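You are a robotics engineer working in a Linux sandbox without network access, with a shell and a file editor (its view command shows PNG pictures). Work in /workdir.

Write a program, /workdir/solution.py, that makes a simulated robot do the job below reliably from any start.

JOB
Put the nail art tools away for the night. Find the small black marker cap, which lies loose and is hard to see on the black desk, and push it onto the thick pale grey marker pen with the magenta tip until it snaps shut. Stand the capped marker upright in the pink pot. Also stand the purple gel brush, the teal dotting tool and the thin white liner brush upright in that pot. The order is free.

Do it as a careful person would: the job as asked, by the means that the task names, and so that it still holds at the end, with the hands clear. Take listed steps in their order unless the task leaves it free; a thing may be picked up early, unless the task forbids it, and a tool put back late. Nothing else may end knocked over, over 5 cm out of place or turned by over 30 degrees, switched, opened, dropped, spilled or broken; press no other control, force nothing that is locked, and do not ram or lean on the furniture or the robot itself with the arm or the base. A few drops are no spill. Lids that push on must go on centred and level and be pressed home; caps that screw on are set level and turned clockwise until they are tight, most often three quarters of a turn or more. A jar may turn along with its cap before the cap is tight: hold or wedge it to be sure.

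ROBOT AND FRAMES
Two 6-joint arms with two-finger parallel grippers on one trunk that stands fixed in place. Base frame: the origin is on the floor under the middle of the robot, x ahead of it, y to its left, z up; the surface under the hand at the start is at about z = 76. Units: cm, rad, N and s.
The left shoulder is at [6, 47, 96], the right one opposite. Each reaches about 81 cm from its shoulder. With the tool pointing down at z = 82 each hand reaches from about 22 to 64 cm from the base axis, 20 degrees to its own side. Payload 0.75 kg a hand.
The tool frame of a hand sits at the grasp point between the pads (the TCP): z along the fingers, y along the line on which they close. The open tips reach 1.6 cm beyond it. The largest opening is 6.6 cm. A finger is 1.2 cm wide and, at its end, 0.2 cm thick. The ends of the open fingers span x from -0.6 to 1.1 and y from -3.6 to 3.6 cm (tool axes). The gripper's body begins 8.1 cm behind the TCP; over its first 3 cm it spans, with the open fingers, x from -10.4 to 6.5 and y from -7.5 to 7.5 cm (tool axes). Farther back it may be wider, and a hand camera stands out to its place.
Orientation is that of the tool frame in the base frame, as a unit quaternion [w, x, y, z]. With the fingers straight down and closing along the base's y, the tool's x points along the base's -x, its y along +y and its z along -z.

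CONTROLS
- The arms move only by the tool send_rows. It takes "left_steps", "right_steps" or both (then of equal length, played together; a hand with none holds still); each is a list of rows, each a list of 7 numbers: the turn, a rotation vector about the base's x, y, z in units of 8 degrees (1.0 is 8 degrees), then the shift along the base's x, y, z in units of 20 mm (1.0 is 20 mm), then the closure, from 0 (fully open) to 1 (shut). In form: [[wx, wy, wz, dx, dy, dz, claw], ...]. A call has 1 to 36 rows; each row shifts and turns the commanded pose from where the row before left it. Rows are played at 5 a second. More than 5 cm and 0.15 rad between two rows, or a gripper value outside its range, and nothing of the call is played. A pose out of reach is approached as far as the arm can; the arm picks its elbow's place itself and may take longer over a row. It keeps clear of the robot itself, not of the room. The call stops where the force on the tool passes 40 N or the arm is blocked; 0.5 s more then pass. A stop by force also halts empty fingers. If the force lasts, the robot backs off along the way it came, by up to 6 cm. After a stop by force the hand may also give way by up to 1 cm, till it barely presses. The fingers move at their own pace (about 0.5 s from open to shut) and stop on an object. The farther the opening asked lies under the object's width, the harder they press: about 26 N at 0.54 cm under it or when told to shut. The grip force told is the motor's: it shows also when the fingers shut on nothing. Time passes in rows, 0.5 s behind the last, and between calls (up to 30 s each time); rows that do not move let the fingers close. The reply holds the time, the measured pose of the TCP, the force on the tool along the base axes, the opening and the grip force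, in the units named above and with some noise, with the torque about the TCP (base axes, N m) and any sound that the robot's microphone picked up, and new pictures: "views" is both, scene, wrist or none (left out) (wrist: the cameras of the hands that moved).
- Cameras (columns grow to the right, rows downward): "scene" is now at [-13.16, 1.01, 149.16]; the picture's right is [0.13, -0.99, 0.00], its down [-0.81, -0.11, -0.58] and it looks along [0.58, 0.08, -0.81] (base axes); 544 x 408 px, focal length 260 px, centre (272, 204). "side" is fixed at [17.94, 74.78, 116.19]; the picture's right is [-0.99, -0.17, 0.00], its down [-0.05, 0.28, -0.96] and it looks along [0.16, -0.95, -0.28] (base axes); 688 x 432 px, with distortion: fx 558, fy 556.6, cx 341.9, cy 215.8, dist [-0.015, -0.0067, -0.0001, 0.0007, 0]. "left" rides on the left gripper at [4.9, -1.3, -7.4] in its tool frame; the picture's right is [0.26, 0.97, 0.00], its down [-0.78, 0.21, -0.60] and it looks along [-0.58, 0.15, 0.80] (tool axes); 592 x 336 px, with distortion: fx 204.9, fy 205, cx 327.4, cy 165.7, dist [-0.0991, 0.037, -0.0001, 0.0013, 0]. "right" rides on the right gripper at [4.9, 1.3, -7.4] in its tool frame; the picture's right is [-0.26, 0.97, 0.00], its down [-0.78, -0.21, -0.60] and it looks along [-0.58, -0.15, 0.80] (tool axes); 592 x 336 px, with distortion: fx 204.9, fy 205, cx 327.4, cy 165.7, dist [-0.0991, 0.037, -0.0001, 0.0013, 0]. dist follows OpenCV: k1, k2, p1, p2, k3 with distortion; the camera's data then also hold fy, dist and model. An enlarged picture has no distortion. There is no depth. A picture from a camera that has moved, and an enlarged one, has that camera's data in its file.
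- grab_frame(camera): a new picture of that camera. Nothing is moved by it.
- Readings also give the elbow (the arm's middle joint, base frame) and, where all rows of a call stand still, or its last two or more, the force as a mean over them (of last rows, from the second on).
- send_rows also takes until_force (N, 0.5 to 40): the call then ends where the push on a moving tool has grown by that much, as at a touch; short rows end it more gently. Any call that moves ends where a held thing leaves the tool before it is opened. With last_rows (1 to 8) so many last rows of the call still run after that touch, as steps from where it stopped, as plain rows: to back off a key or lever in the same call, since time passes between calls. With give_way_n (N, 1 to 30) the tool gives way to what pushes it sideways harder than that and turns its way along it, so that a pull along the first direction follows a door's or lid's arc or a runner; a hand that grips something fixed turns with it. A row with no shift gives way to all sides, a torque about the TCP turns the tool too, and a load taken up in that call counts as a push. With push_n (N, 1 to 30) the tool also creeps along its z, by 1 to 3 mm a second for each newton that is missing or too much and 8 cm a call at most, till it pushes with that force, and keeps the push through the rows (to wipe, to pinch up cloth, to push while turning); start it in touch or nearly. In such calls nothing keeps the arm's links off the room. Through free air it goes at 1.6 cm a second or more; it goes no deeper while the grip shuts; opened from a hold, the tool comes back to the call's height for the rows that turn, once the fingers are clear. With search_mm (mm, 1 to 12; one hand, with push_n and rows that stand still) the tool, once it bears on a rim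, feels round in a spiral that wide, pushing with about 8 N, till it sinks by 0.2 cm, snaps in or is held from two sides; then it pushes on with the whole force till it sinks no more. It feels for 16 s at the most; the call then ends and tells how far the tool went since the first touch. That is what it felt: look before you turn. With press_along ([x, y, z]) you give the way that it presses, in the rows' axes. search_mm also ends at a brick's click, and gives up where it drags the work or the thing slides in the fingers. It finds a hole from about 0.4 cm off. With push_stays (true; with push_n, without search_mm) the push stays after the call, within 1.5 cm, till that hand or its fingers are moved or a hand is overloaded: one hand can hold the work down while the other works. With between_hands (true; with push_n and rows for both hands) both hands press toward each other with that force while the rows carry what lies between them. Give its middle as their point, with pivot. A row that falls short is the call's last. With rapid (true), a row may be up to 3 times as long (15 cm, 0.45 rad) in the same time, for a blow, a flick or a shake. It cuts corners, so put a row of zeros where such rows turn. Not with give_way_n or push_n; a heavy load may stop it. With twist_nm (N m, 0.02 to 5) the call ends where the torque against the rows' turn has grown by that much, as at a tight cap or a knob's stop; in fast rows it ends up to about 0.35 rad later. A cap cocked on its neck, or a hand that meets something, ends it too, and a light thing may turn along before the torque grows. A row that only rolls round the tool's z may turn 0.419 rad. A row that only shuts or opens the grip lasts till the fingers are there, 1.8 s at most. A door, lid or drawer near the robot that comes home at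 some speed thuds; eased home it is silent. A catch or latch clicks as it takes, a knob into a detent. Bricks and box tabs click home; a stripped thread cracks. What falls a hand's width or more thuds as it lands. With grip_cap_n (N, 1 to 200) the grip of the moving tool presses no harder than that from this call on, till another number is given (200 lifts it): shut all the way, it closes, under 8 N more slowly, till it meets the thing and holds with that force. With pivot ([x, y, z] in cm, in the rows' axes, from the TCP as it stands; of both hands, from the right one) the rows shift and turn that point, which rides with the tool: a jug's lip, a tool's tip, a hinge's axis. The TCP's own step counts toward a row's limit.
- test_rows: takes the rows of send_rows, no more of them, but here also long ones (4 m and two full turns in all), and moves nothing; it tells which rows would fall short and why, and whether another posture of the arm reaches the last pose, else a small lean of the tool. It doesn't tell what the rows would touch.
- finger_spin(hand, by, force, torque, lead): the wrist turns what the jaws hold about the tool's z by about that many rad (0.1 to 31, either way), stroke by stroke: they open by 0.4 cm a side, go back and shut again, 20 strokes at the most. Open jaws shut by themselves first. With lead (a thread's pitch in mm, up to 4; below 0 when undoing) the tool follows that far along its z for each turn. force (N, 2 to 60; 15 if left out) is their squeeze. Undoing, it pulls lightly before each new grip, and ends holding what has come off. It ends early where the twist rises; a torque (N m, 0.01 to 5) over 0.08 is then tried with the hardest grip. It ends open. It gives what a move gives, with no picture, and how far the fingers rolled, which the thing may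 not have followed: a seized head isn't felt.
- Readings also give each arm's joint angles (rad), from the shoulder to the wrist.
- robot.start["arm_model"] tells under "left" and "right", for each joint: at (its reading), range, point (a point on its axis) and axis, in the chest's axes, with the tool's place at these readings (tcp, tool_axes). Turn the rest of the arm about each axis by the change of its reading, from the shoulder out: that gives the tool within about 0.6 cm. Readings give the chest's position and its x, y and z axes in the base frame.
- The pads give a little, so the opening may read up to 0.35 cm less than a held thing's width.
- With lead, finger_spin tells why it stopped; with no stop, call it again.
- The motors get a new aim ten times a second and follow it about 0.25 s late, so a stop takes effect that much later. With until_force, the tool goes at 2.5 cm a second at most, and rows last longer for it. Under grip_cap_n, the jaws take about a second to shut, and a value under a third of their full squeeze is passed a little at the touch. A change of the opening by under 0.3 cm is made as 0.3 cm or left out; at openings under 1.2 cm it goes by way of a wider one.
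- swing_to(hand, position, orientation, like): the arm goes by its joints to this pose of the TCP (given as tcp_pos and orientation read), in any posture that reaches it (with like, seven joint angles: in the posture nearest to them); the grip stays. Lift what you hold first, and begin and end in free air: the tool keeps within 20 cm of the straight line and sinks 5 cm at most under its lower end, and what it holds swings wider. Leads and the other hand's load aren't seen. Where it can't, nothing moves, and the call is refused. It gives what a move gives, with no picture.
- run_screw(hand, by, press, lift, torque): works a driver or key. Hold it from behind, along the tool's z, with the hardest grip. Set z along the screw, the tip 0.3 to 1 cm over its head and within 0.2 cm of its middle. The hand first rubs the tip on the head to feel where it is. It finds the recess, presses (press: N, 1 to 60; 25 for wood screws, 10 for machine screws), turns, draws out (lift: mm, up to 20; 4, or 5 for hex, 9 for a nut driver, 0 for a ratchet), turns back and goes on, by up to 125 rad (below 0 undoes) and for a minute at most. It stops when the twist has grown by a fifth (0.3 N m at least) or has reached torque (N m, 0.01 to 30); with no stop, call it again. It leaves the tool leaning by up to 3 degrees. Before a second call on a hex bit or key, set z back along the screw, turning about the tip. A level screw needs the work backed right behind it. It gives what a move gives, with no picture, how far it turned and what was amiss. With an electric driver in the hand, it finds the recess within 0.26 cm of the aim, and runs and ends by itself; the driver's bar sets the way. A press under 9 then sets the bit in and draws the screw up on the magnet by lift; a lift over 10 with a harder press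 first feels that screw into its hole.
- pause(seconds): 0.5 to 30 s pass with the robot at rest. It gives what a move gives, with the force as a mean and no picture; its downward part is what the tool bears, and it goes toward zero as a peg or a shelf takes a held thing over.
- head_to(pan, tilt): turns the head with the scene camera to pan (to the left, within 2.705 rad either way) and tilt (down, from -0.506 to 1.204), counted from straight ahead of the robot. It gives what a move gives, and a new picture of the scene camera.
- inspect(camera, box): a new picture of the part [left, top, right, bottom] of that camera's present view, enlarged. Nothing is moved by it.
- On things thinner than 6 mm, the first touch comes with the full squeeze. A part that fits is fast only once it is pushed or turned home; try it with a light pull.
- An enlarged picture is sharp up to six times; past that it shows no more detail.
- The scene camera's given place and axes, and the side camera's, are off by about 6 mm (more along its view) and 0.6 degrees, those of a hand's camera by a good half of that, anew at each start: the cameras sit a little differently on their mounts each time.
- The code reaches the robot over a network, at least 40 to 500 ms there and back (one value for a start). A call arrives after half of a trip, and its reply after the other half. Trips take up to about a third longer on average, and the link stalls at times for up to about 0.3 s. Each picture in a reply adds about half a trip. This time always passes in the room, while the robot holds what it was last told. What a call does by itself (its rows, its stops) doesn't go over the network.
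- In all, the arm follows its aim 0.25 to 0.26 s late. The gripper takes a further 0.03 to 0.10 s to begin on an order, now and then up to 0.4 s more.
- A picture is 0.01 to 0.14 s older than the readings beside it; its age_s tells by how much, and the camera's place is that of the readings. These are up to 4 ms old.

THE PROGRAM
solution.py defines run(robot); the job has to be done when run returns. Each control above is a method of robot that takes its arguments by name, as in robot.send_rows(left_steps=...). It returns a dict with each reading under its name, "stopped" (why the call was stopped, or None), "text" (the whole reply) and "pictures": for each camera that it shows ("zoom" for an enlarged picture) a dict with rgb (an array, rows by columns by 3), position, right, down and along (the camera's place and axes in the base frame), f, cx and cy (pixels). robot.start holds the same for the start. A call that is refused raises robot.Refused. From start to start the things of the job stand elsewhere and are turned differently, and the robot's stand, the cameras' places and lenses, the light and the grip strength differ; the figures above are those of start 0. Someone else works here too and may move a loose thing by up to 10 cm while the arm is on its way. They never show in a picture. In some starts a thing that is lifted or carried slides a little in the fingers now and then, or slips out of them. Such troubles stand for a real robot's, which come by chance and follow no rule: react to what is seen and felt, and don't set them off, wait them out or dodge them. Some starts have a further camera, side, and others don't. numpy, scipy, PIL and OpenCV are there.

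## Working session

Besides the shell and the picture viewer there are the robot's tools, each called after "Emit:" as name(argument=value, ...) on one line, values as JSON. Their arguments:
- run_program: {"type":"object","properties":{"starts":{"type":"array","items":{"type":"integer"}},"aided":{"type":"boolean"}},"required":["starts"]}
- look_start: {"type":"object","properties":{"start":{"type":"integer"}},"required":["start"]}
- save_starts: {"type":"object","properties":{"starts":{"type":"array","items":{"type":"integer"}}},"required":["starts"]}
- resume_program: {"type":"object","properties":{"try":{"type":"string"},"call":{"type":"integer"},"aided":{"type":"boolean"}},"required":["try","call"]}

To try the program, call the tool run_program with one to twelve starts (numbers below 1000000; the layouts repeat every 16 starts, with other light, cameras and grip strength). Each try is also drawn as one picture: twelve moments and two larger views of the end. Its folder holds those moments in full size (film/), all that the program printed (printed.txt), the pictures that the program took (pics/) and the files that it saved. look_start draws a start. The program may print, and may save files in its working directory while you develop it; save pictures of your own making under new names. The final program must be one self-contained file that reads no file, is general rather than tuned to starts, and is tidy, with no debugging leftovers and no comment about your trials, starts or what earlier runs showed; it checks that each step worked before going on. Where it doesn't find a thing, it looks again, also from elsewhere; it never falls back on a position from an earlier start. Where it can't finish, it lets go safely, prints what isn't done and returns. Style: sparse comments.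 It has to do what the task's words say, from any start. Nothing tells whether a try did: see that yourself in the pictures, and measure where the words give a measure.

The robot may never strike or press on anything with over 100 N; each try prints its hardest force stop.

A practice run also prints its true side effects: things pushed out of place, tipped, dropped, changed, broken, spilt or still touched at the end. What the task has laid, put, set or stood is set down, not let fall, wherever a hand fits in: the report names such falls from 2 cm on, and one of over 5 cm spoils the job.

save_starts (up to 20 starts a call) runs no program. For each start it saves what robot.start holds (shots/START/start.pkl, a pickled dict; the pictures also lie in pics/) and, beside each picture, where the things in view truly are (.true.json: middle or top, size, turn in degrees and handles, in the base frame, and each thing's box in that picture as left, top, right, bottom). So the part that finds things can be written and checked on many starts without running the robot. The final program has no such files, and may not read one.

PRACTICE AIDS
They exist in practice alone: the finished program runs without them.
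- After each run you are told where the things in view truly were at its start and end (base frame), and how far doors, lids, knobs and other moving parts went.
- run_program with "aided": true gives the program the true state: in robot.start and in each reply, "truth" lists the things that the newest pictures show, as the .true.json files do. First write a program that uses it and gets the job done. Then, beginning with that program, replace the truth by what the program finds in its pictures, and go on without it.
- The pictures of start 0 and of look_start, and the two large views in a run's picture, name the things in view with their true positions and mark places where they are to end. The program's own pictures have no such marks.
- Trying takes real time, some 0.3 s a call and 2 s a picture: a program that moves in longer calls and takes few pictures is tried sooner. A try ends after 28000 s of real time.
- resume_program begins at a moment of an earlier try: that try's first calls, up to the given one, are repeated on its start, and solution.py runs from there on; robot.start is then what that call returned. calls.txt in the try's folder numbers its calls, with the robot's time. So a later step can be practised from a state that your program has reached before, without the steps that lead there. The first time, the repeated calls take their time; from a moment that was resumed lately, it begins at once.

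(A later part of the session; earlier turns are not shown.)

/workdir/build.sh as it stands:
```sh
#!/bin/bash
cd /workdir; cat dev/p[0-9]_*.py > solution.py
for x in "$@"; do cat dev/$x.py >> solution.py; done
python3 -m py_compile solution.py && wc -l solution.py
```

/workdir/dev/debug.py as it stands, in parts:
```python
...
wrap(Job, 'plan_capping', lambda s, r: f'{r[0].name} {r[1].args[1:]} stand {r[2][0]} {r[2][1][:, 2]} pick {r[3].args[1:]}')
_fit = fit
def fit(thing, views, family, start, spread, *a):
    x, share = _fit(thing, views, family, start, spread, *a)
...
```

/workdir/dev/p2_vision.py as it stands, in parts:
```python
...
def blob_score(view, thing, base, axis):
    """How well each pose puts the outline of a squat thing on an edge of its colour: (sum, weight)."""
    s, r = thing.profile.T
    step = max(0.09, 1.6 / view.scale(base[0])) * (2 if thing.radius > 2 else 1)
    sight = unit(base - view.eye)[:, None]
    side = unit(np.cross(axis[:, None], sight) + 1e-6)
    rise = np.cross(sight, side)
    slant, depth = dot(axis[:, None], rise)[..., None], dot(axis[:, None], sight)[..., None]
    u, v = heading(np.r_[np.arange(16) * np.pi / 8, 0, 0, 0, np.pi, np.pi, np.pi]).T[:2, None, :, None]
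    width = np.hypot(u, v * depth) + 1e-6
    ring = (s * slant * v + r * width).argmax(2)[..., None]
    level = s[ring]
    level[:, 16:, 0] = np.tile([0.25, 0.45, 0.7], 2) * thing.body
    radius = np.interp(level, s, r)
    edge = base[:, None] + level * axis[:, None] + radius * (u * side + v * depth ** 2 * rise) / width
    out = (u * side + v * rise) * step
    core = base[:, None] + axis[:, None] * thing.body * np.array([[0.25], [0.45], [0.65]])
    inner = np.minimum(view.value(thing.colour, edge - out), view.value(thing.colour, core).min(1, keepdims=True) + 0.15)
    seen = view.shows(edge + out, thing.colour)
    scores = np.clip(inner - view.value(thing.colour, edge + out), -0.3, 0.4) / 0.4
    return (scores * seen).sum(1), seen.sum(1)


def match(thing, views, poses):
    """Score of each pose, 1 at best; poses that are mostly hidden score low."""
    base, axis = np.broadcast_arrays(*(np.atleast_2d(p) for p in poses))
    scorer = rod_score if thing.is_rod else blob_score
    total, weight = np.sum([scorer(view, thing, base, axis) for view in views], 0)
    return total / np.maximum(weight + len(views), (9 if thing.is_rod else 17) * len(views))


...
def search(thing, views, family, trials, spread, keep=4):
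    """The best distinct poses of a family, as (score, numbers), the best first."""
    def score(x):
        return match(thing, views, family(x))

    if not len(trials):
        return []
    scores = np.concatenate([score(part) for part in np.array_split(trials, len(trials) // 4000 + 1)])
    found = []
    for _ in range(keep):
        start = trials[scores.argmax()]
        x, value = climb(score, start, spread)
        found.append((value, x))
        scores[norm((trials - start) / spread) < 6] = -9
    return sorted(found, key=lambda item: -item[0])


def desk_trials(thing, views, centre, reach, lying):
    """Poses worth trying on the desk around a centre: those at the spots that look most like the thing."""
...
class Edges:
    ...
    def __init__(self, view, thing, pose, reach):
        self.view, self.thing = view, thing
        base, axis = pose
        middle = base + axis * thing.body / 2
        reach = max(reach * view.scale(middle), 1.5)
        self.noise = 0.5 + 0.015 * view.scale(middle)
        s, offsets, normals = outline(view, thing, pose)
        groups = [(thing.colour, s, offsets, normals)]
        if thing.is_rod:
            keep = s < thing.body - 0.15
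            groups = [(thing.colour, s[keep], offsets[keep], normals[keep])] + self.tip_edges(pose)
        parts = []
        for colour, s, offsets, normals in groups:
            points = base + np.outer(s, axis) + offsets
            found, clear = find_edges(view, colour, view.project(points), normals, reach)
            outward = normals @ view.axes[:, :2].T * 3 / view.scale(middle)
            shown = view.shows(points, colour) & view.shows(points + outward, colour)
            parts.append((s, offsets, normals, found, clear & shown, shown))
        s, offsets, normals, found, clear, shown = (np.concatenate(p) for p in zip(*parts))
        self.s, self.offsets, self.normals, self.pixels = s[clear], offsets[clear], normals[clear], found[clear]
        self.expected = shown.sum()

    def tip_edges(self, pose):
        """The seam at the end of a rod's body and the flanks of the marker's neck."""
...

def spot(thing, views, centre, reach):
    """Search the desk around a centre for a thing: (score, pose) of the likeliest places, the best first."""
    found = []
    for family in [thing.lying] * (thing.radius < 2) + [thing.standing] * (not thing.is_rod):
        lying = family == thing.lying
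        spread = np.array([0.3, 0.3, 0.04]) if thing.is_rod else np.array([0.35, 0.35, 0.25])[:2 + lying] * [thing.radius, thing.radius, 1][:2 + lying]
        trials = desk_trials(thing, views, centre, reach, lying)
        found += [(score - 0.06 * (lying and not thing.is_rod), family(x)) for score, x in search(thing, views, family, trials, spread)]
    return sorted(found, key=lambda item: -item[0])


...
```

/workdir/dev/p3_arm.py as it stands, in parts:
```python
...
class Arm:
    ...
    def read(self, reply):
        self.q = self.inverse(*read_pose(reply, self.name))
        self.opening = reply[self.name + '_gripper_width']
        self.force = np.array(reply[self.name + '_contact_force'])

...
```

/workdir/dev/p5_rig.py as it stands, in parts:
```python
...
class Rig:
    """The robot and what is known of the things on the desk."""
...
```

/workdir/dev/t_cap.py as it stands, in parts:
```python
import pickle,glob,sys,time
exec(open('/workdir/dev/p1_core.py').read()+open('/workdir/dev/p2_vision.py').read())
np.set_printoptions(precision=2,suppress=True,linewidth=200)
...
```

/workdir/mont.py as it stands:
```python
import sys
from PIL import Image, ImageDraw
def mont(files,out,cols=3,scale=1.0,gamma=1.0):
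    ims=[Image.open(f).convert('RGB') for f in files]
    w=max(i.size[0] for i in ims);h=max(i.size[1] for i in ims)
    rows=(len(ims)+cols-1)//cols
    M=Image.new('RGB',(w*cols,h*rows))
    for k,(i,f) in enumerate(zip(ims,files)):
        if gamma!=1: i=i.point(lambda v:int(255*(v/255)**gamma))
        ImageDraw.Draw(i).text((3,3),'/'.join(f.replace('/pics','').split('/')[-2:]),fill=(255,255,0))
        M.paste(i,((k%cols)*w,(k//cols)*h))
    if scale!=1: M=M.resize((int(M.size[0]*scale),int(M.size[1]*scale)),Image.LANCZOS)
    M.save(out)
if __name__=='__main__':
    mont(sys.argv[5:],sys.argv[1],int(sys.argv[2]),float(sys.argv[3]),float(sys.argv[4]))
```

```bash
cd /workdir; python3 - <<'E'
s=open('/workdir/dev/p2_vision.py').read()
old=s[s.index("    found = []\n    for family in [thing.lying]"):s.index("    return sorted(found, key=lambda item: -item[0])\n\n\ndef measure")]
new='''    found = []
    for lying in {'pot': [False], 'cap': [False, True]}.get(thing.name, [True]):
        family = thing.lying if lying else thing.standing
        spread = np.array([0.3, 0.3, 0.5 / thing.length] if lying else [0.15 * thing.radius + 0.1] * 2)
        handicap = 0.06 if lying and not thing.is_rod else 0
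        trials = desk_trials(thing, views, centre, reach, lying)
        found += [(score - handicap, family(x)) for score, x in search(thing, views, family, trials, spread)]
'''
s=s.replace(old,new)
open('/workdir/dev/p2_vision.py','w').write(s)
E
./build.sh debug probe; time timeout 500 python3 dev/mock.py 0 0; cut -c1-200 /tmp/mock0/dev.txt | head -70
```

```text
1208 solution.py
0 FAIL 136 []
    fit pot share 0.94 dx [0.57 0.1 ]
[4-4] t5 cpu0.1 locate True pot [52.    1.9  79.75] ax [0. 0. 1.] d [-0.6 -0.3  0. ] tilt 0
    fit marker share 0.94 dx [-0.31  0.04 -0.02]
[4-4] t5 cpu0.3 locate True marker [38.63  4.68 76.58] ax [-1. -0.  0.] d [-0.47 -0.32 -0.02] tilt 90
    fit gel brush share 0.93 dx [-0.02  0.06 -0.  ]
[4-4] t5 cpu0.1 locate True gel brush [30.41 12.66 76.4 ] ax [-1.  0.  0.] d [-0.49 -0.34  0.  ] tilt 90
    fit dotting tool share 0.93 dx [-0.36  0.02  0.01]
[4-4] t5 cpu0.1 locate True dotting tool [30.21 -9.3  76.4 ] ax [-1.   -0.01  0.  ] d [-0.49 -0.3   0.  ] tilt 90
    fit liner brush share 0.93 dx [ 0.12  0.02 -0.01]
[4-4] t5 cpu0.3 locate True liner brush [45.22 16.63 76.4 ] ax [-1. -0.  0.] d [-0.48 -0.37  0.  ] tilt 90
[35-35] t79 cpu0.9 locate False pot
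[0-35] t79 cpu13.3 calibrate 
left [ 0.21  0.02  0.8   0.16 -0.74  0.69] [ 0.01  0.31 -0.24] [-0.04 -0.4   0.22]
right [ 0.64  1.29  0.09 -1.01 -1.27 -0.18] [-0.31 -0.47 -0.11] [-0.03  0.01  0.16]
marker [38.62  4.97 76.58] ax [-1. -0.  0.] d [-0.48 -0.03 -0.02] tilt 90
gel brush [30.49 12.87 76.4 ] ax [-1. -0.  0.] d [-0.41 -0.13  0.  ] tilt 90
dotting tool [30.3  -8.89 76.4 ] ax [-1. -0.  0.] d [-0.4   0.11  0.  ] tilt 90
liner brush [45.09 16.84 76.4 ] ax [-1. -0.  0.] d [-0.61 -0.16  0.  ] tilt 90
pot [52.    1.9  79.75] ax [0. 0. 1.] d [-0.6 -0.3  0. ] tilt 0
[35-39] t79 cpu3.0 find_cap cap [44.43 -7.79 77.1 ] ax [0. 0. 1.] d [-0.57  0.21  0.  ] tilt 0
[39-39] t79 cpu5.6 plan_capping left (8.2, 0.44, np.float64(0.0)) stand [30.    1.24 84.45] [-0.   -0.9  -0.43] pick (np.float64(0.0), 0.4)
[41-41] t84 cpu0.0 settle True tol 0.5 left dp [0.11 0.03 0.4 ] dr 0.005 q [ 1.16  0.53  1.57 -0.52  0.93  1.45] F [0 0 0] w 6.6
    fit marker share 0.94 dx [-0.28 -0.07  0.  ]
[42-42] t84 cpu0.1 locate True marker [38.64  4.9  76.58] ax [-1. -0.  0.] d [-0.46 -0.1  -0.02] tilt 90
[44-44] t87 cpu0.0 settle True tol 0.15 left dp [-0.08 -0.06  0.01] dr 0.001 q [ 1.11  0.68  1.53 -0.56  0.81  1.47] F [0 0 0] w 2.5599999999999996
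    fit marker share 0.89 dx [-0.07 -0.02 -0.  ]
[46-46] t89 cpu0.0 settle True tol 0.08 left dp [-0.    0.01 -0.  ] dr 0.002 q [ 1.1   0.71  1.52 -0.57  0.79  1.48] F [0 0 0] w 2.5599999999999996
[46-47] t90 cpu0.0 slide left dp [ 0.01 -0.    0.12] dr 0.001 q [ 1.1   0.72  1.52 -0.58  0.79  1.48] F [0 0 0] w 2.5599999999999996
[47-48] t91 cpu0.0 grip left 0 -> 0.96
[48-49] t93 cpu0.0 slide left dp [-0.    0.03 -0.54] dr 0.004 q [ 1.1   0.63  1.5  -0.53  0.88  1.41] F [0 0 0] w 0.96
[39-49] t93 cpu0.3 take marker [38.56  4.91 81.04] ax [-1. -0.  0.] d [-0.53 -0.07 -0.03] tilt 90 hold (array([-7.13,  0.  ,  4.68]), array([ 0.91, -0.  , -0.43]))
[50-51] t100 cpu0.0 settle True tol 0.5 left dp [ 0.01 -0.01  0.01] dr 0.001 q [0.86 0.47 2.01 2.03 0.73 0.62] F [0 0 0] w 0.96
    fit marker share 0.87 dx [ 0.06  0.06 -0.05 -0.   -0.01]
[51-53] t100 cpu0.2 check_hold marker [30.05  0.05 84.97] ax [ 0.01 -0.    1.  ] d [-0.43 -0.    0.11] tilt 0 hold (array([-7.1 , -0.01,  4.58]), array([ 0.91, -0.01, -0.42]))
[54-55] t102 cpu0.0 settle True tol 0.1 left dp [-0.01  0.   -0.01] dr 0.001 q [0.86 0.54 2.01 2.1  0.76 0.53] F [0 0 0] w 0.96
[55-56] t103 cpu0.0 slide left dp [-0.01 -0.01  0.25] dr 0.002 q [0.86 0.56 2.01 2.11 0.77 0.51] F [0 0 0] w 0.96
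    fit marker share 0.86 dx [ 0.   -0.01 -0.01 -0.    0.  ]
[56-58] t103 cpu0.2 check_hold marker [30.   -0.01 82.  ] ax [-0. -0.  1.] d [-0.42  0.    0.1 ] tilt 1 hold (array([-7.1 , -0.03,  4.59]), array([ 0.91, -0.  , -0.42]))
[60-60] t108 cpu0.0 settle True tol 0.5 right dp [ 0.04 -0.11  0.35] dr 0.006 q [ 0.95  0.56  1.46 -0.4   0.93  1.2 ] F [0 0 0] w 6.6
    fit cap share 0.94 dx [-0.06  0.01]
[61-61] t108 cpu0.1 locate True cap [44.58 -7.98 77.1 ] ax [0. 0. 1.] d [-0.42  0.02  0.  ] tilt 0
[63-63] t111 cpu0.0 settle True tol 0.15 right dp [-0.07  0.07 -0.  ] dr 0.003 q [ 0.91  0.69  1.42 -0.42  0.83  1.2 ] F [0 0 0] w 2.6199999999999997
    fit cap share 0.94 dx [-0.03  0.  ]
[65-65] t112 cpu0.0 settle True tol 0.08 right dp [-0.01  0.    0.  ] dr 0.001 q [ 0.9   0.75  1.39 -0.43  0.81  1.2 ] F [0 0 0] w 2.6199999999999997
[65-66] t113 cpu0.0 slide right dp [0.03 0.03 0.03] dr 0.001 q [ 0.9   0.75  1.38 -0.43  0.8   1.2 ] F [0 0 0] w 2.6199999999999997
[66-67] t115 cpu0.0 grip right 0 -> 1.02
[67-68] t117 cpu0.0 slide right dp [-0.04 -0.08 -0.48] dr 0.006 q [ 0.9   0.67  1.37 -0.4   0.89  1.15] F [0 0 0] w 1.02
[58-68] t117 cpu0.3 take cap [44.5  -8.03 81.62] ax [0. 0. 1.] d [-0.47  0.01 -0.  ] tilt 0 hold (array([ 0.61, -0.  ,  1.85]), array([-0.39,  0.  , -0.92]))
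[69-69] t120 cpu0.0 settle True tol 0.5 right dp [ 0.09 -0.03 -0.11] dr 0.003 q [ 1.01  0.41  1.45  0.28  0.95 -0.67] F [0 0 0] w 1.02
[70-71] t123 cpu0.0 settle True tol 0.08 right dp [-0.01  0.01  0.  ] dr 0.001 q [ 1.01  0.43  1.5   0.29  0.87 -0.69] F [0 0 0] w 1.02
marker [30.   -0.01 82.  ] ax [-0. -0.  1.] d [-0.42  0.    0.1 ] tilt 1 | cap [29.97 -0.   89.61] ax [-0. -0.  1.] d [-0.5  -0.04 -0.03] tilt 0
[75-75] t124 cpu0.0 settle True tol 0.08 right dp [-0.03  0.01  0.  ] dr 0.002 q [ 1.01  0.46  1.52  0.3   0.84 -0.71] F [0 0 0] w 1.02
marker [30.   -0.01 82.  ] ax [-0. -0.  1.] d [-0.42  0.    0.1 ] tilt 1 | cap [29.96 -0.01 88.  ] ax [-0.  0.  1.] d [-0.5  -0.03 -0.03] tilt 0
0 right dp [-0.03  0.01  0.39] dr 0.002 q [ 1.01  0.46  1.52  0.3   0.83 -0.71] F [0 0 0] w 1.02 holder [29.94  1.14 84.47] [0 0 0] lead [-2.27 23.89 12.63  9.59 -6.36 -8.68] [0, 0, 0]
1 right dp [-0.03  0.01  0.09] dr 0.002 q [ 1.01  0.46  1.53  0.31  0.82 -0.72] F [0 0 0] w 1.02 holder [29.94  1.14 84.47] [0 0 0] lead [-2.22 23.8  12.81  9.69 -6.45 -8.77] [0, 0, 0]
2 right dp [-0.03  0.02 -0.13] dr 0.002 q [ 1.01  0.47  1.53  0.31  0.82 -0.72] F [0 0 0] w 1.02 holder [29.94  1.14 84.47] [0 0 0] lead [-2.34 25.   13.76 10.45 -8.44 -9.94] [0, 0, 0]
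3 right dp [-0.03  0.02 -0.13] dr 0.003 q [ 1.01  0.47  1.53  0.31  0.81 -0.72] F [0 0 0] w 1.02 holder [29.94  1.14 84.47] [0 0 0] lead [ -1.56  29.63  16.55   9.7  -15.59 -10.69] [0, 0, 0]
4 right dp [-0.03  0.02 -0.13] dr 0.003 q [ 1.01  0.47  1.53  0.31  0.81 -0.72] F [0 0 0] w 1.02 holder [29.94  1.14 84.47] [0 0 0] lead [ -1.57  34.28  19.75  12.14 -23.03 -14.17] [0, 0, 0]
5 right dp [-0.04  0.03 -0.13] dr 0.003 q [ 1.01  0.47  1.53  0.31  0.81 -0.72] F [0 0 0] w 1.02 holder [29.94  1.14 84.47] [0 0 0] lead [ -1.88  38.9   23.01  14.75 -30.41 -18.07] [0, 0, 0]
  SOUND 85 sound: a click
6 right dp [-0.05  0.04 -0.13] dr 0.003 q [ 1.01  0.47  1.53  0.31  0.81 -0.72] F [0 0 0] w 1.02 holder [29.94  1.14 84.47] [0 0 0] lead [ -2.2   46.8   28.11  19.11 -42.63 -24.4 ] [0, 0, 0]
sound: a click
marker [30.   -0.01 82.  ] ax [-0. -0.  1.] d [-0.42  0.    0.1 ] tilt 1 | cap [29.93  0.02 87.17] ax [-0. -0.  1.] d [-0.5  -0.03 -0.03] tilt 0
[89-90] t136 cpu0.0 slide right dp [-0.02  0.05 -0.4 ] dr 0.004 q [ 0.98  0.36  1.58  0.3   0.89 -0.73] F [0 0 0] w 2.4
marker [30.   -0.01 82.  ] ax [-0. -0.  1.] d [-0.42  0.    0.1 ] tilt 1 | cap [29.91 -2.28 90.81] ax [0. 0. 1.] d [-0.47 -2.28  3.61] tilt 1
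calls 93 time 135.70000000000076 cpu 25.122435201
real	0m22.112s
user	0m24.891s
sys	0m0.357s
```

```bash
cd /workdir; python3 - <<'E'
s=open('/workdir/dev/p2_vision.py').read()
s=s.replace("total / np.maximum(weight + len(views), (9 if thing.is_rod else 17) * len(views))","total / np.maximum(weight + len(views) ** 0.5, (9 if thing.is_rod else 17) * len(views) ** 0.5)")
open('/workdir/dev/p2_vision.py','w').write(s)
E
./build.sh debug probe; timeout 500 python3 dev/mock.py 0 3 7; tail -1 /tmp/mock3/dev.txt
```

```text
1208 solution.py
3 FAIL 131 []
7 FAIL 133 []
calls 91 time 131.30000000000086 cpu 22.724439618
```

Emit:
run_program(starts=[0,3], aided=true)

```text
start 0: the program ran to its end; ended at 227 s after 121 calls; force stops 1, the hardest at 40 N; side effects: marker is still touched; picture: runs/007_start0/film.png
truly, at the start (base frame, cm): marker pen middle [39.1, 5.0, 76.6], turned -90.0 degrees; brush pot middle [52.6, 2.2, 79.8], turned -162.0 degrees; gel brush middle [30.9, 13.0, 76.4], turned -90.0 degrees; dotting tool middle [30.7, -9.0, 76.4], turned -90.0 degrees; liner brush middle [45.7, 17.0, 76.4], turned -90.0 degrees; marker cap middle [45.0, -8.0, 77.1], turned -90.0 degrees; gel polish box lid middle [61.4, -25.8, 77.9], turned to -0.0 degrees (shut 0.0, open 150.0); gel polish box middle [61.6, -25.7, 76.9], turned -72.0 degrees; mixing cup middle [67.9, -23.8, 76.8], turned -90.0 degrees
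truly, at the end (base frame, cm): marker pen middle [30.4, 3.7, 81.9], turned 9.0 degrees; brush pot middle [52.6, 2.2, 79.8], turned -162.0 degrees; gel brush middle [30.9, 13.0, 76.4], turned -90.0 degrees; dotting tool middle [30.8, -9.0, 76.4], turned -90.0 degrees; liner brush middle [45.7, 17.0, 76.4], turned -90.0 degrees; marker cap middle [24.7, -1.6, 76.5], turned -63.0 degrees; gel polish box lid middle [61.4, -25.8, 77.9], turned to -0.0 degrees (shut 0.0, open 150.0); gel polish box middle [61.6, -25.7, 76.9], turned -72.0 degrees; nail tip case lid middle [71.9, 2.0, 77.9], turned to -0.0 degrees (shut 0.0, open 115.0); nail tip case middle [72.0, 2.0, 76.9], turned -90.0 degrees; false nail tip middle [72.0, 4.8, 76.4], turned -8.0 degrees; false nail tip middle [72.0, 1.2, 76.4], turned 4.0 degrees; false nail tip middle [72.4, 3.0, 76.4], turned -2.0 degrees; false nail tip middle [72.4, -0.6, 76.4], turned 10.0 degrees; jar lid middle [72.0, -5.0, 78.1], turned -90.0 degrees; glitter jar middle [72.0, -5.0, 77.1], turned -90.0 degrees
truly, parts that move: gel polish box lid turns from 0 (shut) to 150 (open) degrees: -0 at the start, -0 to -0 on the way, -0 at the end; nail tip case lid turns from 0 (shut) to 115 (open) degrees: -0 at the start, -0 to -0 on the way, -0 at the end

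start 3: the program ran to its end; ended at 262 s after 127 calls; force stops 1, the hardest at 40 N; side effects: marker is still touched; picture: runs/007_start3/film.png
truly, at the start (base frame, cm): marker pen middle [39.1, -5.0, 76.6], turned -90.0 degrees; brush pot middle [54.2, 0.9, 79.8], turned 56.0 degrees; gel brush middle [30.9, 3.0, 76.4], turned -90.0 degrees; dotting tool middle [30.7, -19.0, 76.4], turned -90.0 degrees; liner brush middle [45.7, 7.0, 76.4], turned -90.0 degrees; marker cap middle [45.0, -18.0, 77.1], turned -90.0 degrees; gel polish box lid middle [61.4, -35.8, 77.9], turned to -0.0 degrees (shut 0.0, open 150.0); gel polish box middle [61.6, -35.7, 76.9], turned -72.0 degrees
truly, at the end (base frame, cm): marker pen middle [29.4, -4.4, 81.9], turned -9.0 degrees; brush pot middle [54.2, 0.9, 79.8], turned 56.0 degrees; gel brush middle [30.9, 3.0, 76.4], turned -90.0 degrees; dotting tool middle [30.7, -19.0, 76.4], turned -90.0 degrees; liner brush middle [45.7, 7.0, 76.4], turned -90.0 degrees; marker cap middle [23.9, 5.9, 76.5], turned 121.0 degrees; nail tip case lid middle [71.9, -8.0, 77.9], turned to -0.0 degrees (shut 0.0, open 115.0); false nail tip middle [72.0, -5.2, 76.4], turned -8.0 degrees; nail tip case middle [72.0, -8.0, 76.9], turned -90.0 degrees; false nail tip middle [72.0, -8.8, 76.4], turned 4.0 degrees; false nail tip middle [72.4, -7.0, 76.4], turned -2.0 degrees; false nail tip middle [72.4, -10.6, 76.4], turned 10.0 degrees; jar lid middle [72.0, -15.0, 78.1], turned -90.0 degrees; glitter jar middle [72.0, -15.0, 77.1], turned -90.0 degrees
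truly, parts that move: gel polish box lid turns from 0 (shut) to 150 (open) degrees: -0 at the start, -0 to -0 on the way, -0 at the end; nail tip case lid turns from 0 (shut) to 115 (open) degrees: -0 at the start, -0 to -0 on the way, -0 at the end
```

```bash
cd /workdir; cut -c1-260 runs/007_start0/dev.txt | grep -v "^    fit" | sed -n '6,75p'; ls runs/007_start0 | tr '\n' ' '
```

```text
[34-34] t98 cpu0.9 locate True pot [52.31  2.39 79.75] ax [0. 0. 1.] d [-0.29  0.19 -0.05] tilt 0
[0-34] t98 cpu10.9 calibrate 
left [ 0.37 -0.2   0.31 -1.63 -0.52  0.08] [-0.23 -0.02 -0.05] [ 0.1   0.09 -0.11]
right [ 0.99 -0.46  0.4  -2.69 -0.48  1.29] [-0.    0.28  0.14] [-0.14 -0.15  0.02]
marker [38.92  5.21 76.58] ax [-1. -0.  0.] d [-0.18  0.21 -0.02] tilt 90
gel brush [30.8  13.18 76.4 ] ax [-1. -0.  0.] d [-0.1   0.18  0.  ] tilt 90
dotting tool [30.67 -8.73 76.4 ] ax [-1.  0.  0.] d [-0.03  0.27  0.  ] tilt 90
liner brush [45.51 17.17 76.4 ] ax [-1.  0.  0.] d [-0.19  0.17  0.  ] tilt 90
pot [52.31  2.39 79.75] ax [0. 0. 1.] d [-0.29  0.19 -0.05] tilt 0
[34-38] t98 cpu3.2 find_cap cap [44.78 -7.62 77.1 ] ax [0. 0. 1.] d [-0.22  0.38  0.  ] tilt 0
[38-38] t98 cpu5.8 plan_capping left (8.2, 0.44, np.float64(0.0)) stand [30.22  5.22 84.45] [-0.16 -0.89 -0.43] pick (np.float64(0.0), 0.4)
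[40-42] t118 cpu0.0 settle True tol 0.5 left dp [ 0.04 -0.23  0.37] dr 0.009 q [ 1.14  0.52  1.58 -0.48  0.91  1.44] F [-1.  -0.7 -7.6] w 6.6
[43-43] t118 cpu0.2 locate True marker [38.94  5.17 76.58] ax [-1. -0.  0.] d [-0.16  0.17 -0.02] tilt 90
[45-46] t124 cpu0.0 settle True tol 0.15 left dp [ 0.08  0.02 -0.01] dr 0.007 q [ 1.09  0.67  1.55 -0.52  0.8   1.46] F [-7.4 14.1  3.8] w 2.6
[48-48] t126 cpu0.0 settle True tol 0.08 left dp [-0.01 -0.05 -0.06] dr 0.012 q [ 1.08  0.7   1.54 -0.55  0.77  1.5 ] F [-8.6 13.1  5.6] w 2.6
[48-49] t128 cpu0.0 slide left dp [ 0.1  -0.12  0.17] dr 0.009 q [ 1.07  0.71  1.54 -0.54  0.76  1.47] F [-6.6 11.3  4.6] w 2.6
[49-50] t130 cpu0.0 grip left 0 -> 1.1
[50-51] t132 cpu0.0 slide left dp [-0.13  0.35 -0.74] dr 0.022 q [ 1.07  0.63  1.52 -0.48  0.86  1.39] F [-0.6  0.9 -8.7] w 1.1
[38-51] t132 cpu0.4 take marker [38.81  5.4  80.81] ax [-1.    0.    0.01] d [-0.19  0.3   0.01] tilt 90 hold (array([-7.03,  0.  ,  4.62]), array([ 0.91, -0.  , -0.42]))
[52-53] t139 cpu0.0 settle True tol 0.5 left dp [-0.03  0.02 -0.  ] dr 0.007 q [0.71 0.47 2.04 1.77 0.92 0.69] F [ 1.9 -3.8  5.9] w 1.1
[53-55] t139 cpu0.2 check_hold marker [29.91  3.81 84.99] ax [-0. -0.  1.] d [-0.09  0.11  0.09] tilt 0 hold (array([-6.88, -0.02,  4.74]), array([ 0.91,  0.01, -0.42]))
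[56-56] t142 cpu0.0 settle True tol 0.1 left dp [-0.04  0.05 -0.05] dr 0.008 q [0.7  0.54 2.04 1.81 0.94 0.62] F [-7.  6.  6.] w 1.1
[56-57] t143 cpu0.0 slide left dp [ 0.02 -0.03  0.23] dr 0.004 q [0.7  0.56 2.03 1.83 0.95 0.6 ] F [-6.1  5.1  8.4] w 1.1
[57-59] t143 cpu0.2 check_hold marker [30.1   3.95 81.85] ax [-0.01  0.02  1.  ] d [-0.    0.15 -0.05] tilt 1 hold (array([-6.98, -0.16,  4.85]), array([ 0.9 ,  0.02, -0.43]))
[61-63] t152 cpu0.0 settle True tol 0.5 right dp [0.02 0.08 0.09] dr 0.005 q [ 0.94  0.58  1.47 -0.37  0.89  1.17] F [ 0.1 -0.6 -8.6] w 6.6
[64-64] t152 cpu0.2 locate True cap [44.61 -7.75 76.61] ax [-0.99  0.15  0.  ] d [-0.39  0.25 -0.49] tilt 0
[66-69] t160 cpu0.0 settle True tol 0.15 right dp [ 0.06  0.05 -0.03] dr 0.006 q [ 0.89  0.71  1.42 -0.39  0.81  1.16] F [-12.3 -13.6   4.5] w 2.6
[71-79] t172 cpu0.0 settle True tol 0.08 right dp [-0.09 -0.15  0.03] dr 0.013 q [ 0.88  0.77  1.39 -0.4   0.78  1.15] F [-12.7 -13.9   3.7] w 2.6
[79-80] t174 cpu0.0 slide right dp [ 0.12  0.22 -0.04] dr 0.011 q [ 0.88  0.78  1.39 -0.42  0.76  1.19] F [-4.3 -4.7  4.7] w 2.6
[80-81] t176 cpu0.0 grip right 0 -> 1.0
[81-82] t178 cpu0.0 slide right dp [-0.38 -0.33 -1.02] dr 0.026 q [ 0.88  0.7   1.38 -0.37  0.87  1.12] F [-0.8 -2.9 -9.2] w 1.0
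[59-82] t178 cpu0.4 take cap [44.16 -7.94 80.6 ] ax [-1.    0.    0.02] d [-0.44  0.16 -0.5 ] tilt 1 hold (array([ 0.04, -0.  ,  1.35]), array([ 0.92,  0.  , -0.4 ]))
[83-84] t185 cpu0.0 settle True tol 0.5 right dp [0.32 0.06 0.31] dr 0.009 q [0.97 0.4  1.97 2.35 0.5  0.56] F [0.3 3.5 5. ] w 1.0
[85-93] t196 cpu0.0 settle True tol 0.08 right dp [-0.01  0.1   0.23] dr 0.010 q [0.97 0.46 1.98 2.45 0.56 0.45] F [-4.3 -9.2  4.4] w 1.0
marker [30.26  3.77 81.84] ax [-0.01  0.03  1.  ] d [-0.04  0.07 -0.06] tilt 1 | cap [30.18  4.08 89.68] ax [-0.01  0.02  1.  ] d [-0.12  0.58  0.28] tilt 90
[97-105] t210 cpu0.0 settle True tol 0.08 right dp [-0.09 -0.07 -0.23] dr 0.004 q [0.97 0.51 1.99 2.49 0.59 0.4 ] F [-3.1 -2.9 20.9] w 0.68
marker [30.19  3.7  81.82] ax [-0.01  0.03  1.  ] d [-0.11  0.   -0.08] tilt 0 | cap [30.11  3.87 87.6 ] ax [-0.01  0.03  1.  ] d [-0.09  0.67 -0.6 ] tilt 118
0 right dp [-0.07 -0.05  0.46] dr 0.004 q [0.97 0.51 1.99 2.49 0.59 0.4 ] F [-2.2 -2.8 26.9] w 0.68 holder [30.41  5.16 84.27] [-1.5  0.4  3.7] lead [-11.42  81.72   8.71 -20.4   19.46 -14.38] [-0.07, 0.11, 0.07]
1 right dp [-0.02 -0.02  0.45] dr 0.001 q [0.97 0.51 1.99 2.49 0.59 0.39] F [-5.8 -5.2 30.4] w 0.68 holder [30.44  5.19 84.27] [-0.5 -0.1  4.3] lead [-11.23  88.05   8.   -19.9   21.13 -14.28] [-0.34, 0.1, -0.06]
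2 right dp [-0.    0.04  0.42] dr 0.008 q [0.97 0.51 1.99 2.51 0.6  0.38] F [ -7.  -11.5  34.1] w 0.68 holder [30.48  5.22 84.26] [-0.4  1.2  5.3] lead [-13.48  93.46   6.21 -31.74  21.68  -7.24] [-0.33, 0.14, 0.01]
3 right dp [0.04 0.06 0.41] dr 0.011 q [0.97 0.52 1.99 2.51 0.61 0.38] F [ -9.3 -13.2  35.8] w 0.68 holder [30.54  5.25 84.25] [-1.5  1.8  4.1] lead [-11.03  98.63   6.23 -22.22  19.04 -14.94] [-0.33, 0.17, 0.0]
  STOP 113 stopped in row 3 (right hand): the force on the tool passed its limit at 40 N (the readings are from after the stop); the commanded pose is now the measured one
4 right dp [0.08 0.09 0.47] dr 0.017 q [0.97 0.52 1.99 2.52 0.61 0.38] F [-2.7 -5.  -1.2] w 0.68 holder [30.56  5.27 84.27] [ 1.4 -0.2  1.6] lead [0. 0. 0. 0. 0. 0.] [0.34, 0.05, 0.04]
time: 219.3
left_tcp_pos: [31.42, 5.1, 84.86]
left_orientation: [-0.425, -0.547, 0.625, -0.361]
left_contact_force: [1.4, -0.2, 1.6]
left_torque: [0.23, -0.06, 0.02]
left_gripper_width: 1.1
left_grasp_force: 25.9
left_joint angles: [0.698, 0.567, 0.0, 2.028, 1.84, 0.958, 0.585]
left_elbow: [22.19, 33.41, 118.1]
right_tcp_pos: [31.51, 2.29, 87.43]
right_orientation: [-0.345, 0.648, 0.52, 0.437]
right_contact_force: [-2.7, -5.0, -1.2]
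right_torque: [0.34, 0.05, 0.04]
right_gripper_width: 0.68
right_grasp_force: 26.1
right_joint angles: [0.97, 0.518, 0.0, 1.986, 2.512, 0.613, 0.379]
right_elbow: [17.3, -30.5, 119.12]
right joints allow a turn about the tool's z of: [2.618, -3.316]
chest position: [-0.01, -0.0, 96.01]
chest axes: [[1.0, 0.0, 0.0001], [0.0, 1.0, 0.0], [-0.0001, 0.0, 1.0]]
head pan, tilt: [0.0, 0.929]
stops so far: 1, the hardest at 40 N
stopped in row 3 (right hand): the force on the tool passed its limit at 40 N (the readings are from after the stop); the commanded pose is now the measured one
marker [30.35  3.82 81.82] ax [-0.01  0.03  1.  ] d [-0.05  0.12 -0.08] tilt 1 | cap [30.29  4.01 87.62] ax [-0.01  0.01  1.  ] d [-0.01  0.71 -0.58] tilt 119
  SOUND 117 heard: thud
[117-118] t225 cpu0.0 slide right dp [-0.04  0.03 -0.27] dr 0.010 q [0.91 0.35 2.19 2.45 0.66 0.39] F [  7.6  13.1 -10.1] w 2.36
marker [30.38  3.82 81.82] ax [-0.01  0.03  1.  ] d [-0.02  0.12 -0.08] tilt 1 | cap [29.26 -1.37 89.8 ] ax [-0.01  0.02  1.  ] d [ 4.56  0.23 13.3 ] tilt 90
calls.txt dev.txt film film.png fit_001_4_pot_scene.jpg fit_002_4_mar_scene.jpg fit_003_4_gel_scene.jpg fit_004_4_dot_scene.jpg fit_005_4_lin_scene.jpg fit_006_34_pot_scene.jpg fit_007_34_pot_left.jpg fit_008_43_mar_left.jpg fit_009_47_mar_left.jpg fit_010_55_mar_left.jpg fit_011_55_mar_scene.jpg fit_012_59_mar_left.jpg fit_013_59_mar_scene.jpg fit_014_64_cap_right.jpg fit_015_70_cap_right.jpg fit_016_94_mar_right.jpg fit_017_94_cap_right.jpg fit_018_95_mar_left.jpg fit_019_95_cap_left.jpg fit_020_96_mar_scene.jpg fit_021_96_cap_scene.jpg fit_022_106_mar_right.jpg fit_023_106_cap_right.jpg fit_024_107_mar_left.jpg fit_025_107_cap_left.jpg fit_026_108_mar_scene.jpg fit_027_108_cap_scene.jpg fit_028_114_mar_right.jpg fit_029_114_cap_right.jpg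 fit_030_115_mar_left.jpg fit_031_115_cap_left.jpg fit_032_116_mar_scene.jpg fit_033_116_cap_scene.jpg fit_034_119_mar_right.jpg fit_035_119_cap_right.jpg fit_036_120_mar_left.jpg fit_037_120_cap_left.jpg fit_038_121_mar_scene.jpg fit_039_121_cap_scene.jpg pics printed.txt solution.py 
```

```bash
cd /workdir; python3 mont.py v/m.png 3 0.85 1 runs/007_start0/fit_0{08,09,12,13,14,15,17,19,21}_*.jpg
```

```text
(no output)
```

View /workdir/v/m.png

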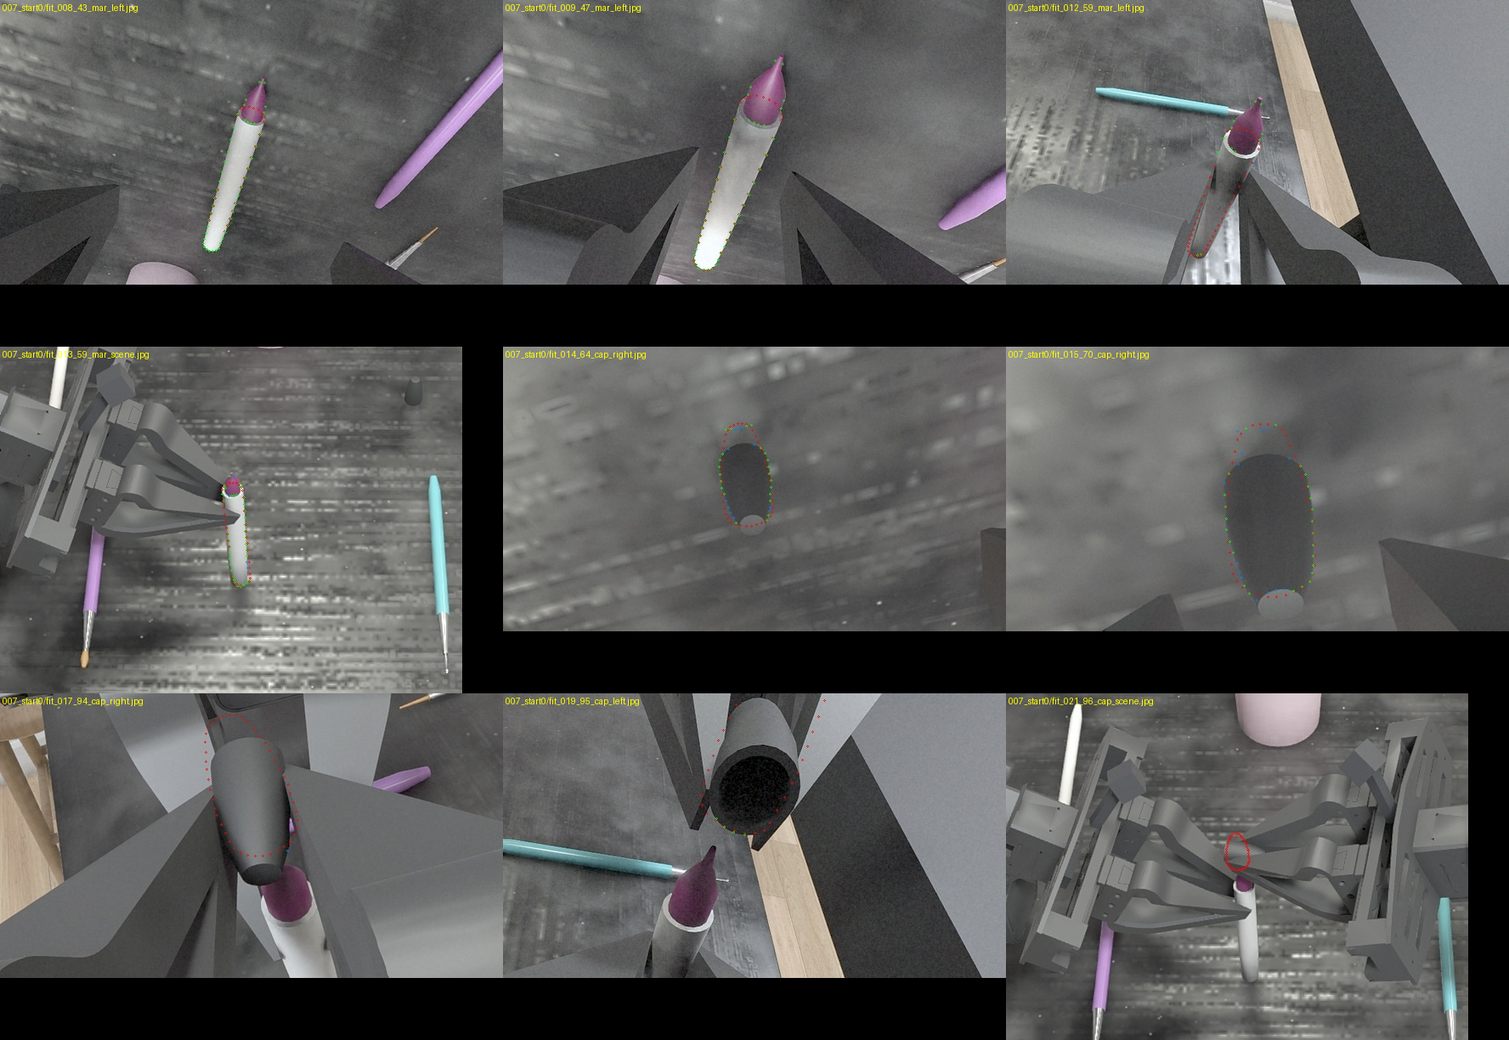

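```bash
cd /workdir; python3 - <<'E'
s=open('/workdir/dev/p2_vision.py').read()
old=s[s.index("    edge = base[:, None] + level * axis[:, None] + radius"):s.index("    core = base[:, None]")]
new='''    notch = np.where((thing.name == 'cap') & (level == thing.body) & (axis[:, None, 2:] > 0.7), -1, 1)
    edge = base[:, None] + level * axis[:, None] + radius * notch * (u * side + v * depth ** 2 * rise) / width
    out = (u * side + v * rise) * step
'''
s=s.replace(old,new)
s=s.replace('''    """How well each pose puts the outline of a squat thing on an edge of its colour: (sum, weight)."""''',
'''    """How well each pose puts the outline of a squat thing on an edge of its colour: (sum, weight).

    The flat top of the standing cap is as light as the desk, so there the outline follows its near rim.
    """''')
s=s.replace("""            groups = [(thing.colour, s[keep], offsets[keep], normals[keep])] + self.tip_edges(pose)
""","""            groups = [(thing.colour, s[keep], offsets[keep], normals[keep])] + self.tip_edges(pose)
        elif thing.name == 'cap' and axis[2] > 0.7 and view.eye[2] > base[2] + thing.body:
            offsets[s > thing.body - 1e-3] *= -1
""")
s=s.replace('''def spot(thing, views, centre, reach):
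    """Search the desk around a centre for a thing: (score, pose) of the likeliest places, the best first."""
    found = []
    for lying in {'pot': [False], 'cap': [False, True]}.get(thing.name, [True]):
''','''def spot(thing, views, centre, reach):
    \"\"\"Search the desk around a centre for a thing: (score, pose) of the likeliest places, the best first.

    One view cannot tell a standing cap from a lying one, so then it is taken to rest as it did.
    \"\"\"
    postures, found = [thing.is_rod], []
    if thing.name == 'cap':
        postures = [False, True] if len(views) > 1 or thing.base is None else [thing.axis[2] < 0.7]
    for lying in postures:
''')
open('/workdir/dev/p2_vision.py','w').write(s)
s=open('/workdir/dev/debug.py').read()
s=s.replace("_fit = fit\n","""_drive = Rig.drive
SERVO = []
def drive(s, arm, path, **k):
    q, aim, play = arm.q, arm.aim, arm.play
    try: return _drive(s, arm, path, **k)
    finally:
        SERVO.append((s.robot.n, arm.name, q, aim, play, path[-1], len(path), arm.q, arm.aim, arm.force)); pickle.dump(SERVO, open('servo.pkl', 'wb'))
Rig.drive = drive
_fit = fit
""")
open('/workdir/dev/debug.py','w').write(s)
E
./build.sh debug probe; timeout 500 python3 dev/mock.py 0 3; tail -1 /tmp/mock3/dev.txt
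```

```text
1227 solution.py
3 FAIL 132 []
calls 92 time 132.40000000000083 cpu 25.275596263
```

Emit:
run_program(starts=[0,11], aided=true)

```text
start 0: the program ran to its end; ended at 241 s after 135 calls; force stops 1, the hardest at 40 N; side effects: marker is still touched; picture: runs/008_start0/film.png
truly, at the start (base frame, cm): marker pen middle [39.1, 5.0, 76.6], turned -90.0 degrees; brush pot middle [52.6, 2.2, 79.8], turned -162.0 degrees; gel brush middle [30.9, 13.0, 76.4], turned -90.0 degrees; dotting tool middle [30.7, -9.0, 76.4], turned -90.0 degrees; liner brush middle [45.7, 17.0, 76.4], turned -90.0 degrees; marker cap middle [45.0, -8.0, 77.1], turned -90.0 degrees; gel polish box lid middle [61.4, -25.8, 77.9], turned to -0.0 degrees (shut 0.0, open 150.0); gel polish box middle [61.6, -25.7, 76.9], turned -72.0 degrees; mixing cup middle [67.9, -23.8, 76.8], turned -90.0 degrees
truly, at the end (base frame, cm): marker pen middle [30.7, 4.0, 81.9], turned 8.0 degrees; brush pot middle [52.6, 2.2, 79.8], turned -162.0 degrees; gel brush middle [30.9, 13.0, 76.4], turned -90.0 degrees; dotting tool middle [30.8, -9.0, 76.4], turned -90.0 degrees; liner brush middle [45.7, 17.0, 76.4], turned -90.0 degrees; marker cap middle [30.8, 4.1, 87.3], turned -10.0 degrees; nail tip case lid middle [71.9, 2.0, 77.9], turned to -0.0 degrees (shut 0.0, open 115.0); nail tip case middle [72.0, 2.0, 76.9], turned -90.0 degrees; false nail tip middle [72.0, 1.2, 76.4], turned 4.0 degrees; false nail tip middle [72.4, 3.0, 76.4], turned -2.0 degrees; false nail tip middle [72.4, -0.6, 76.4], turned 10.0 degrees; jar lid middle [72.0, -5.0, 78.1], turned -90.0 degrees; glitter jar middle [72.0, -5.0, 77.1], turned -90.0 degrees; gel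 polish box lid middle [61.4, -25.8, 77.9], turned to -0.0 degrees (shut 0.0, open 150.0); gel polish box middle [61.6, -25.7, 76.9], turned -72.0 degrees
truly, parts that move: gel polish box lid turns from 0 (shut) to 150 (open) degrees: -0 at the start, -0 to -0 on the way, -0 at the end; nail tip case lid turns from 0 (shut) to 115 (open) degrees: -0 at the start, -0 to -0 on the way, -0 at the end

start 11: the program ran to its end; ended at 104 s after 39 calls; force stops 0; side effects: none; picture: runs/008_start11/film.png
truly, at the start (base frame, cm): marker pen middle [39.1, -5.0, 76.6], turned -90.0 degrees; brush pot middle [42.4, -11.9, 79.8], turned 163.0 degrees; gel brush middle [30.9, 3.0, 76.4], turned -90.0 degrees; dotting tool middle [30.7, -19.0, 76.4], turned -90.0 degrees; liner brush middle [45.7, 7.0, 76.4], turned -90.0 degrees; marker cap middle [45.0, -18.0, 77.1], turned -90.0 degrees; gel polish box lid middle [61.4, -35.8, 77.9], turned to -0.0 degrees (shut 0.0, open 150.0); gel polish box middle [61.6, -35.7, 76.9], turned -72.0 degrees; mixing cup middle [67.9, -33.8, 76.8], turned -90.0 degrees; nail buffer middle [70.8, -35.2, 77.9], turned -87.0 degrees; gel polish bottle middle [54.5, -57.7, 78.0], turned -46.0 degrees; nail buffer middle [70.4, -35.1, 76.6], turned -86.0 degrees; ten second key middle [75.1, -46.1, 85.1], slid to -0.0 (shut 0.0, open 0.2); swatch stick middle [57.0, -57.9, 76.2], turned -64.0 degrees; thirty second key middle [76.6, -47.9, 85.5], slid to -0.0 (shut 0.0, open 0.2); swatch stick middle [71.8, -44.3, 77.2], turned 19.0 degrees
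truly, at the end (base frame, cm): marker pen middle [39.1, -5.0, 76.6], turned -90.0 degrees; brush pot middle [42.4, -11.9, 79.8], turned 163.0 degrees; gel brush middle [30.9, 3.0, 76.4], turned -90.0 degrees; dotting tool middle [30.7, -19.0, 76.4], turned -90.0 degrees; liner brush middle [45.7, 7.0, 76.4], turned -90.0 degrees; gel polish box lid middle [61.4, -35.8, 77.9], turned to -0.0 degrees (shut 0.0, open 150.0); gel polish box middle [61.6, -35.7, 76.9], turned -72.0 degrees; gel polish bottle middle [54.5, -57.7, 78.0], turned -46.0 degrees; swatch stick middle [57.0, -57.9, 76.2], turned -64.0 degrees
truly, parts that move: gel polish box lid turns from 0 (shut) to 150 (open) degrees: -0 at the start, -0 to -0 on the way, -0 at the end; ten second key slides from 0 (shut) to 2 (open) mm: -0 at the start, -0 to -0 on the way, -0 at the end; thirty second key slides from 0 (shut) to 2 (open) mm: -0 at the start, -0 to -0 on the way, -0 at the end; nail tip case lid turns from 0 (shut) to 115 (open) degrees: -0 at the start, -0 to -0 on the way, -0 at the end
EXCEPTION
```

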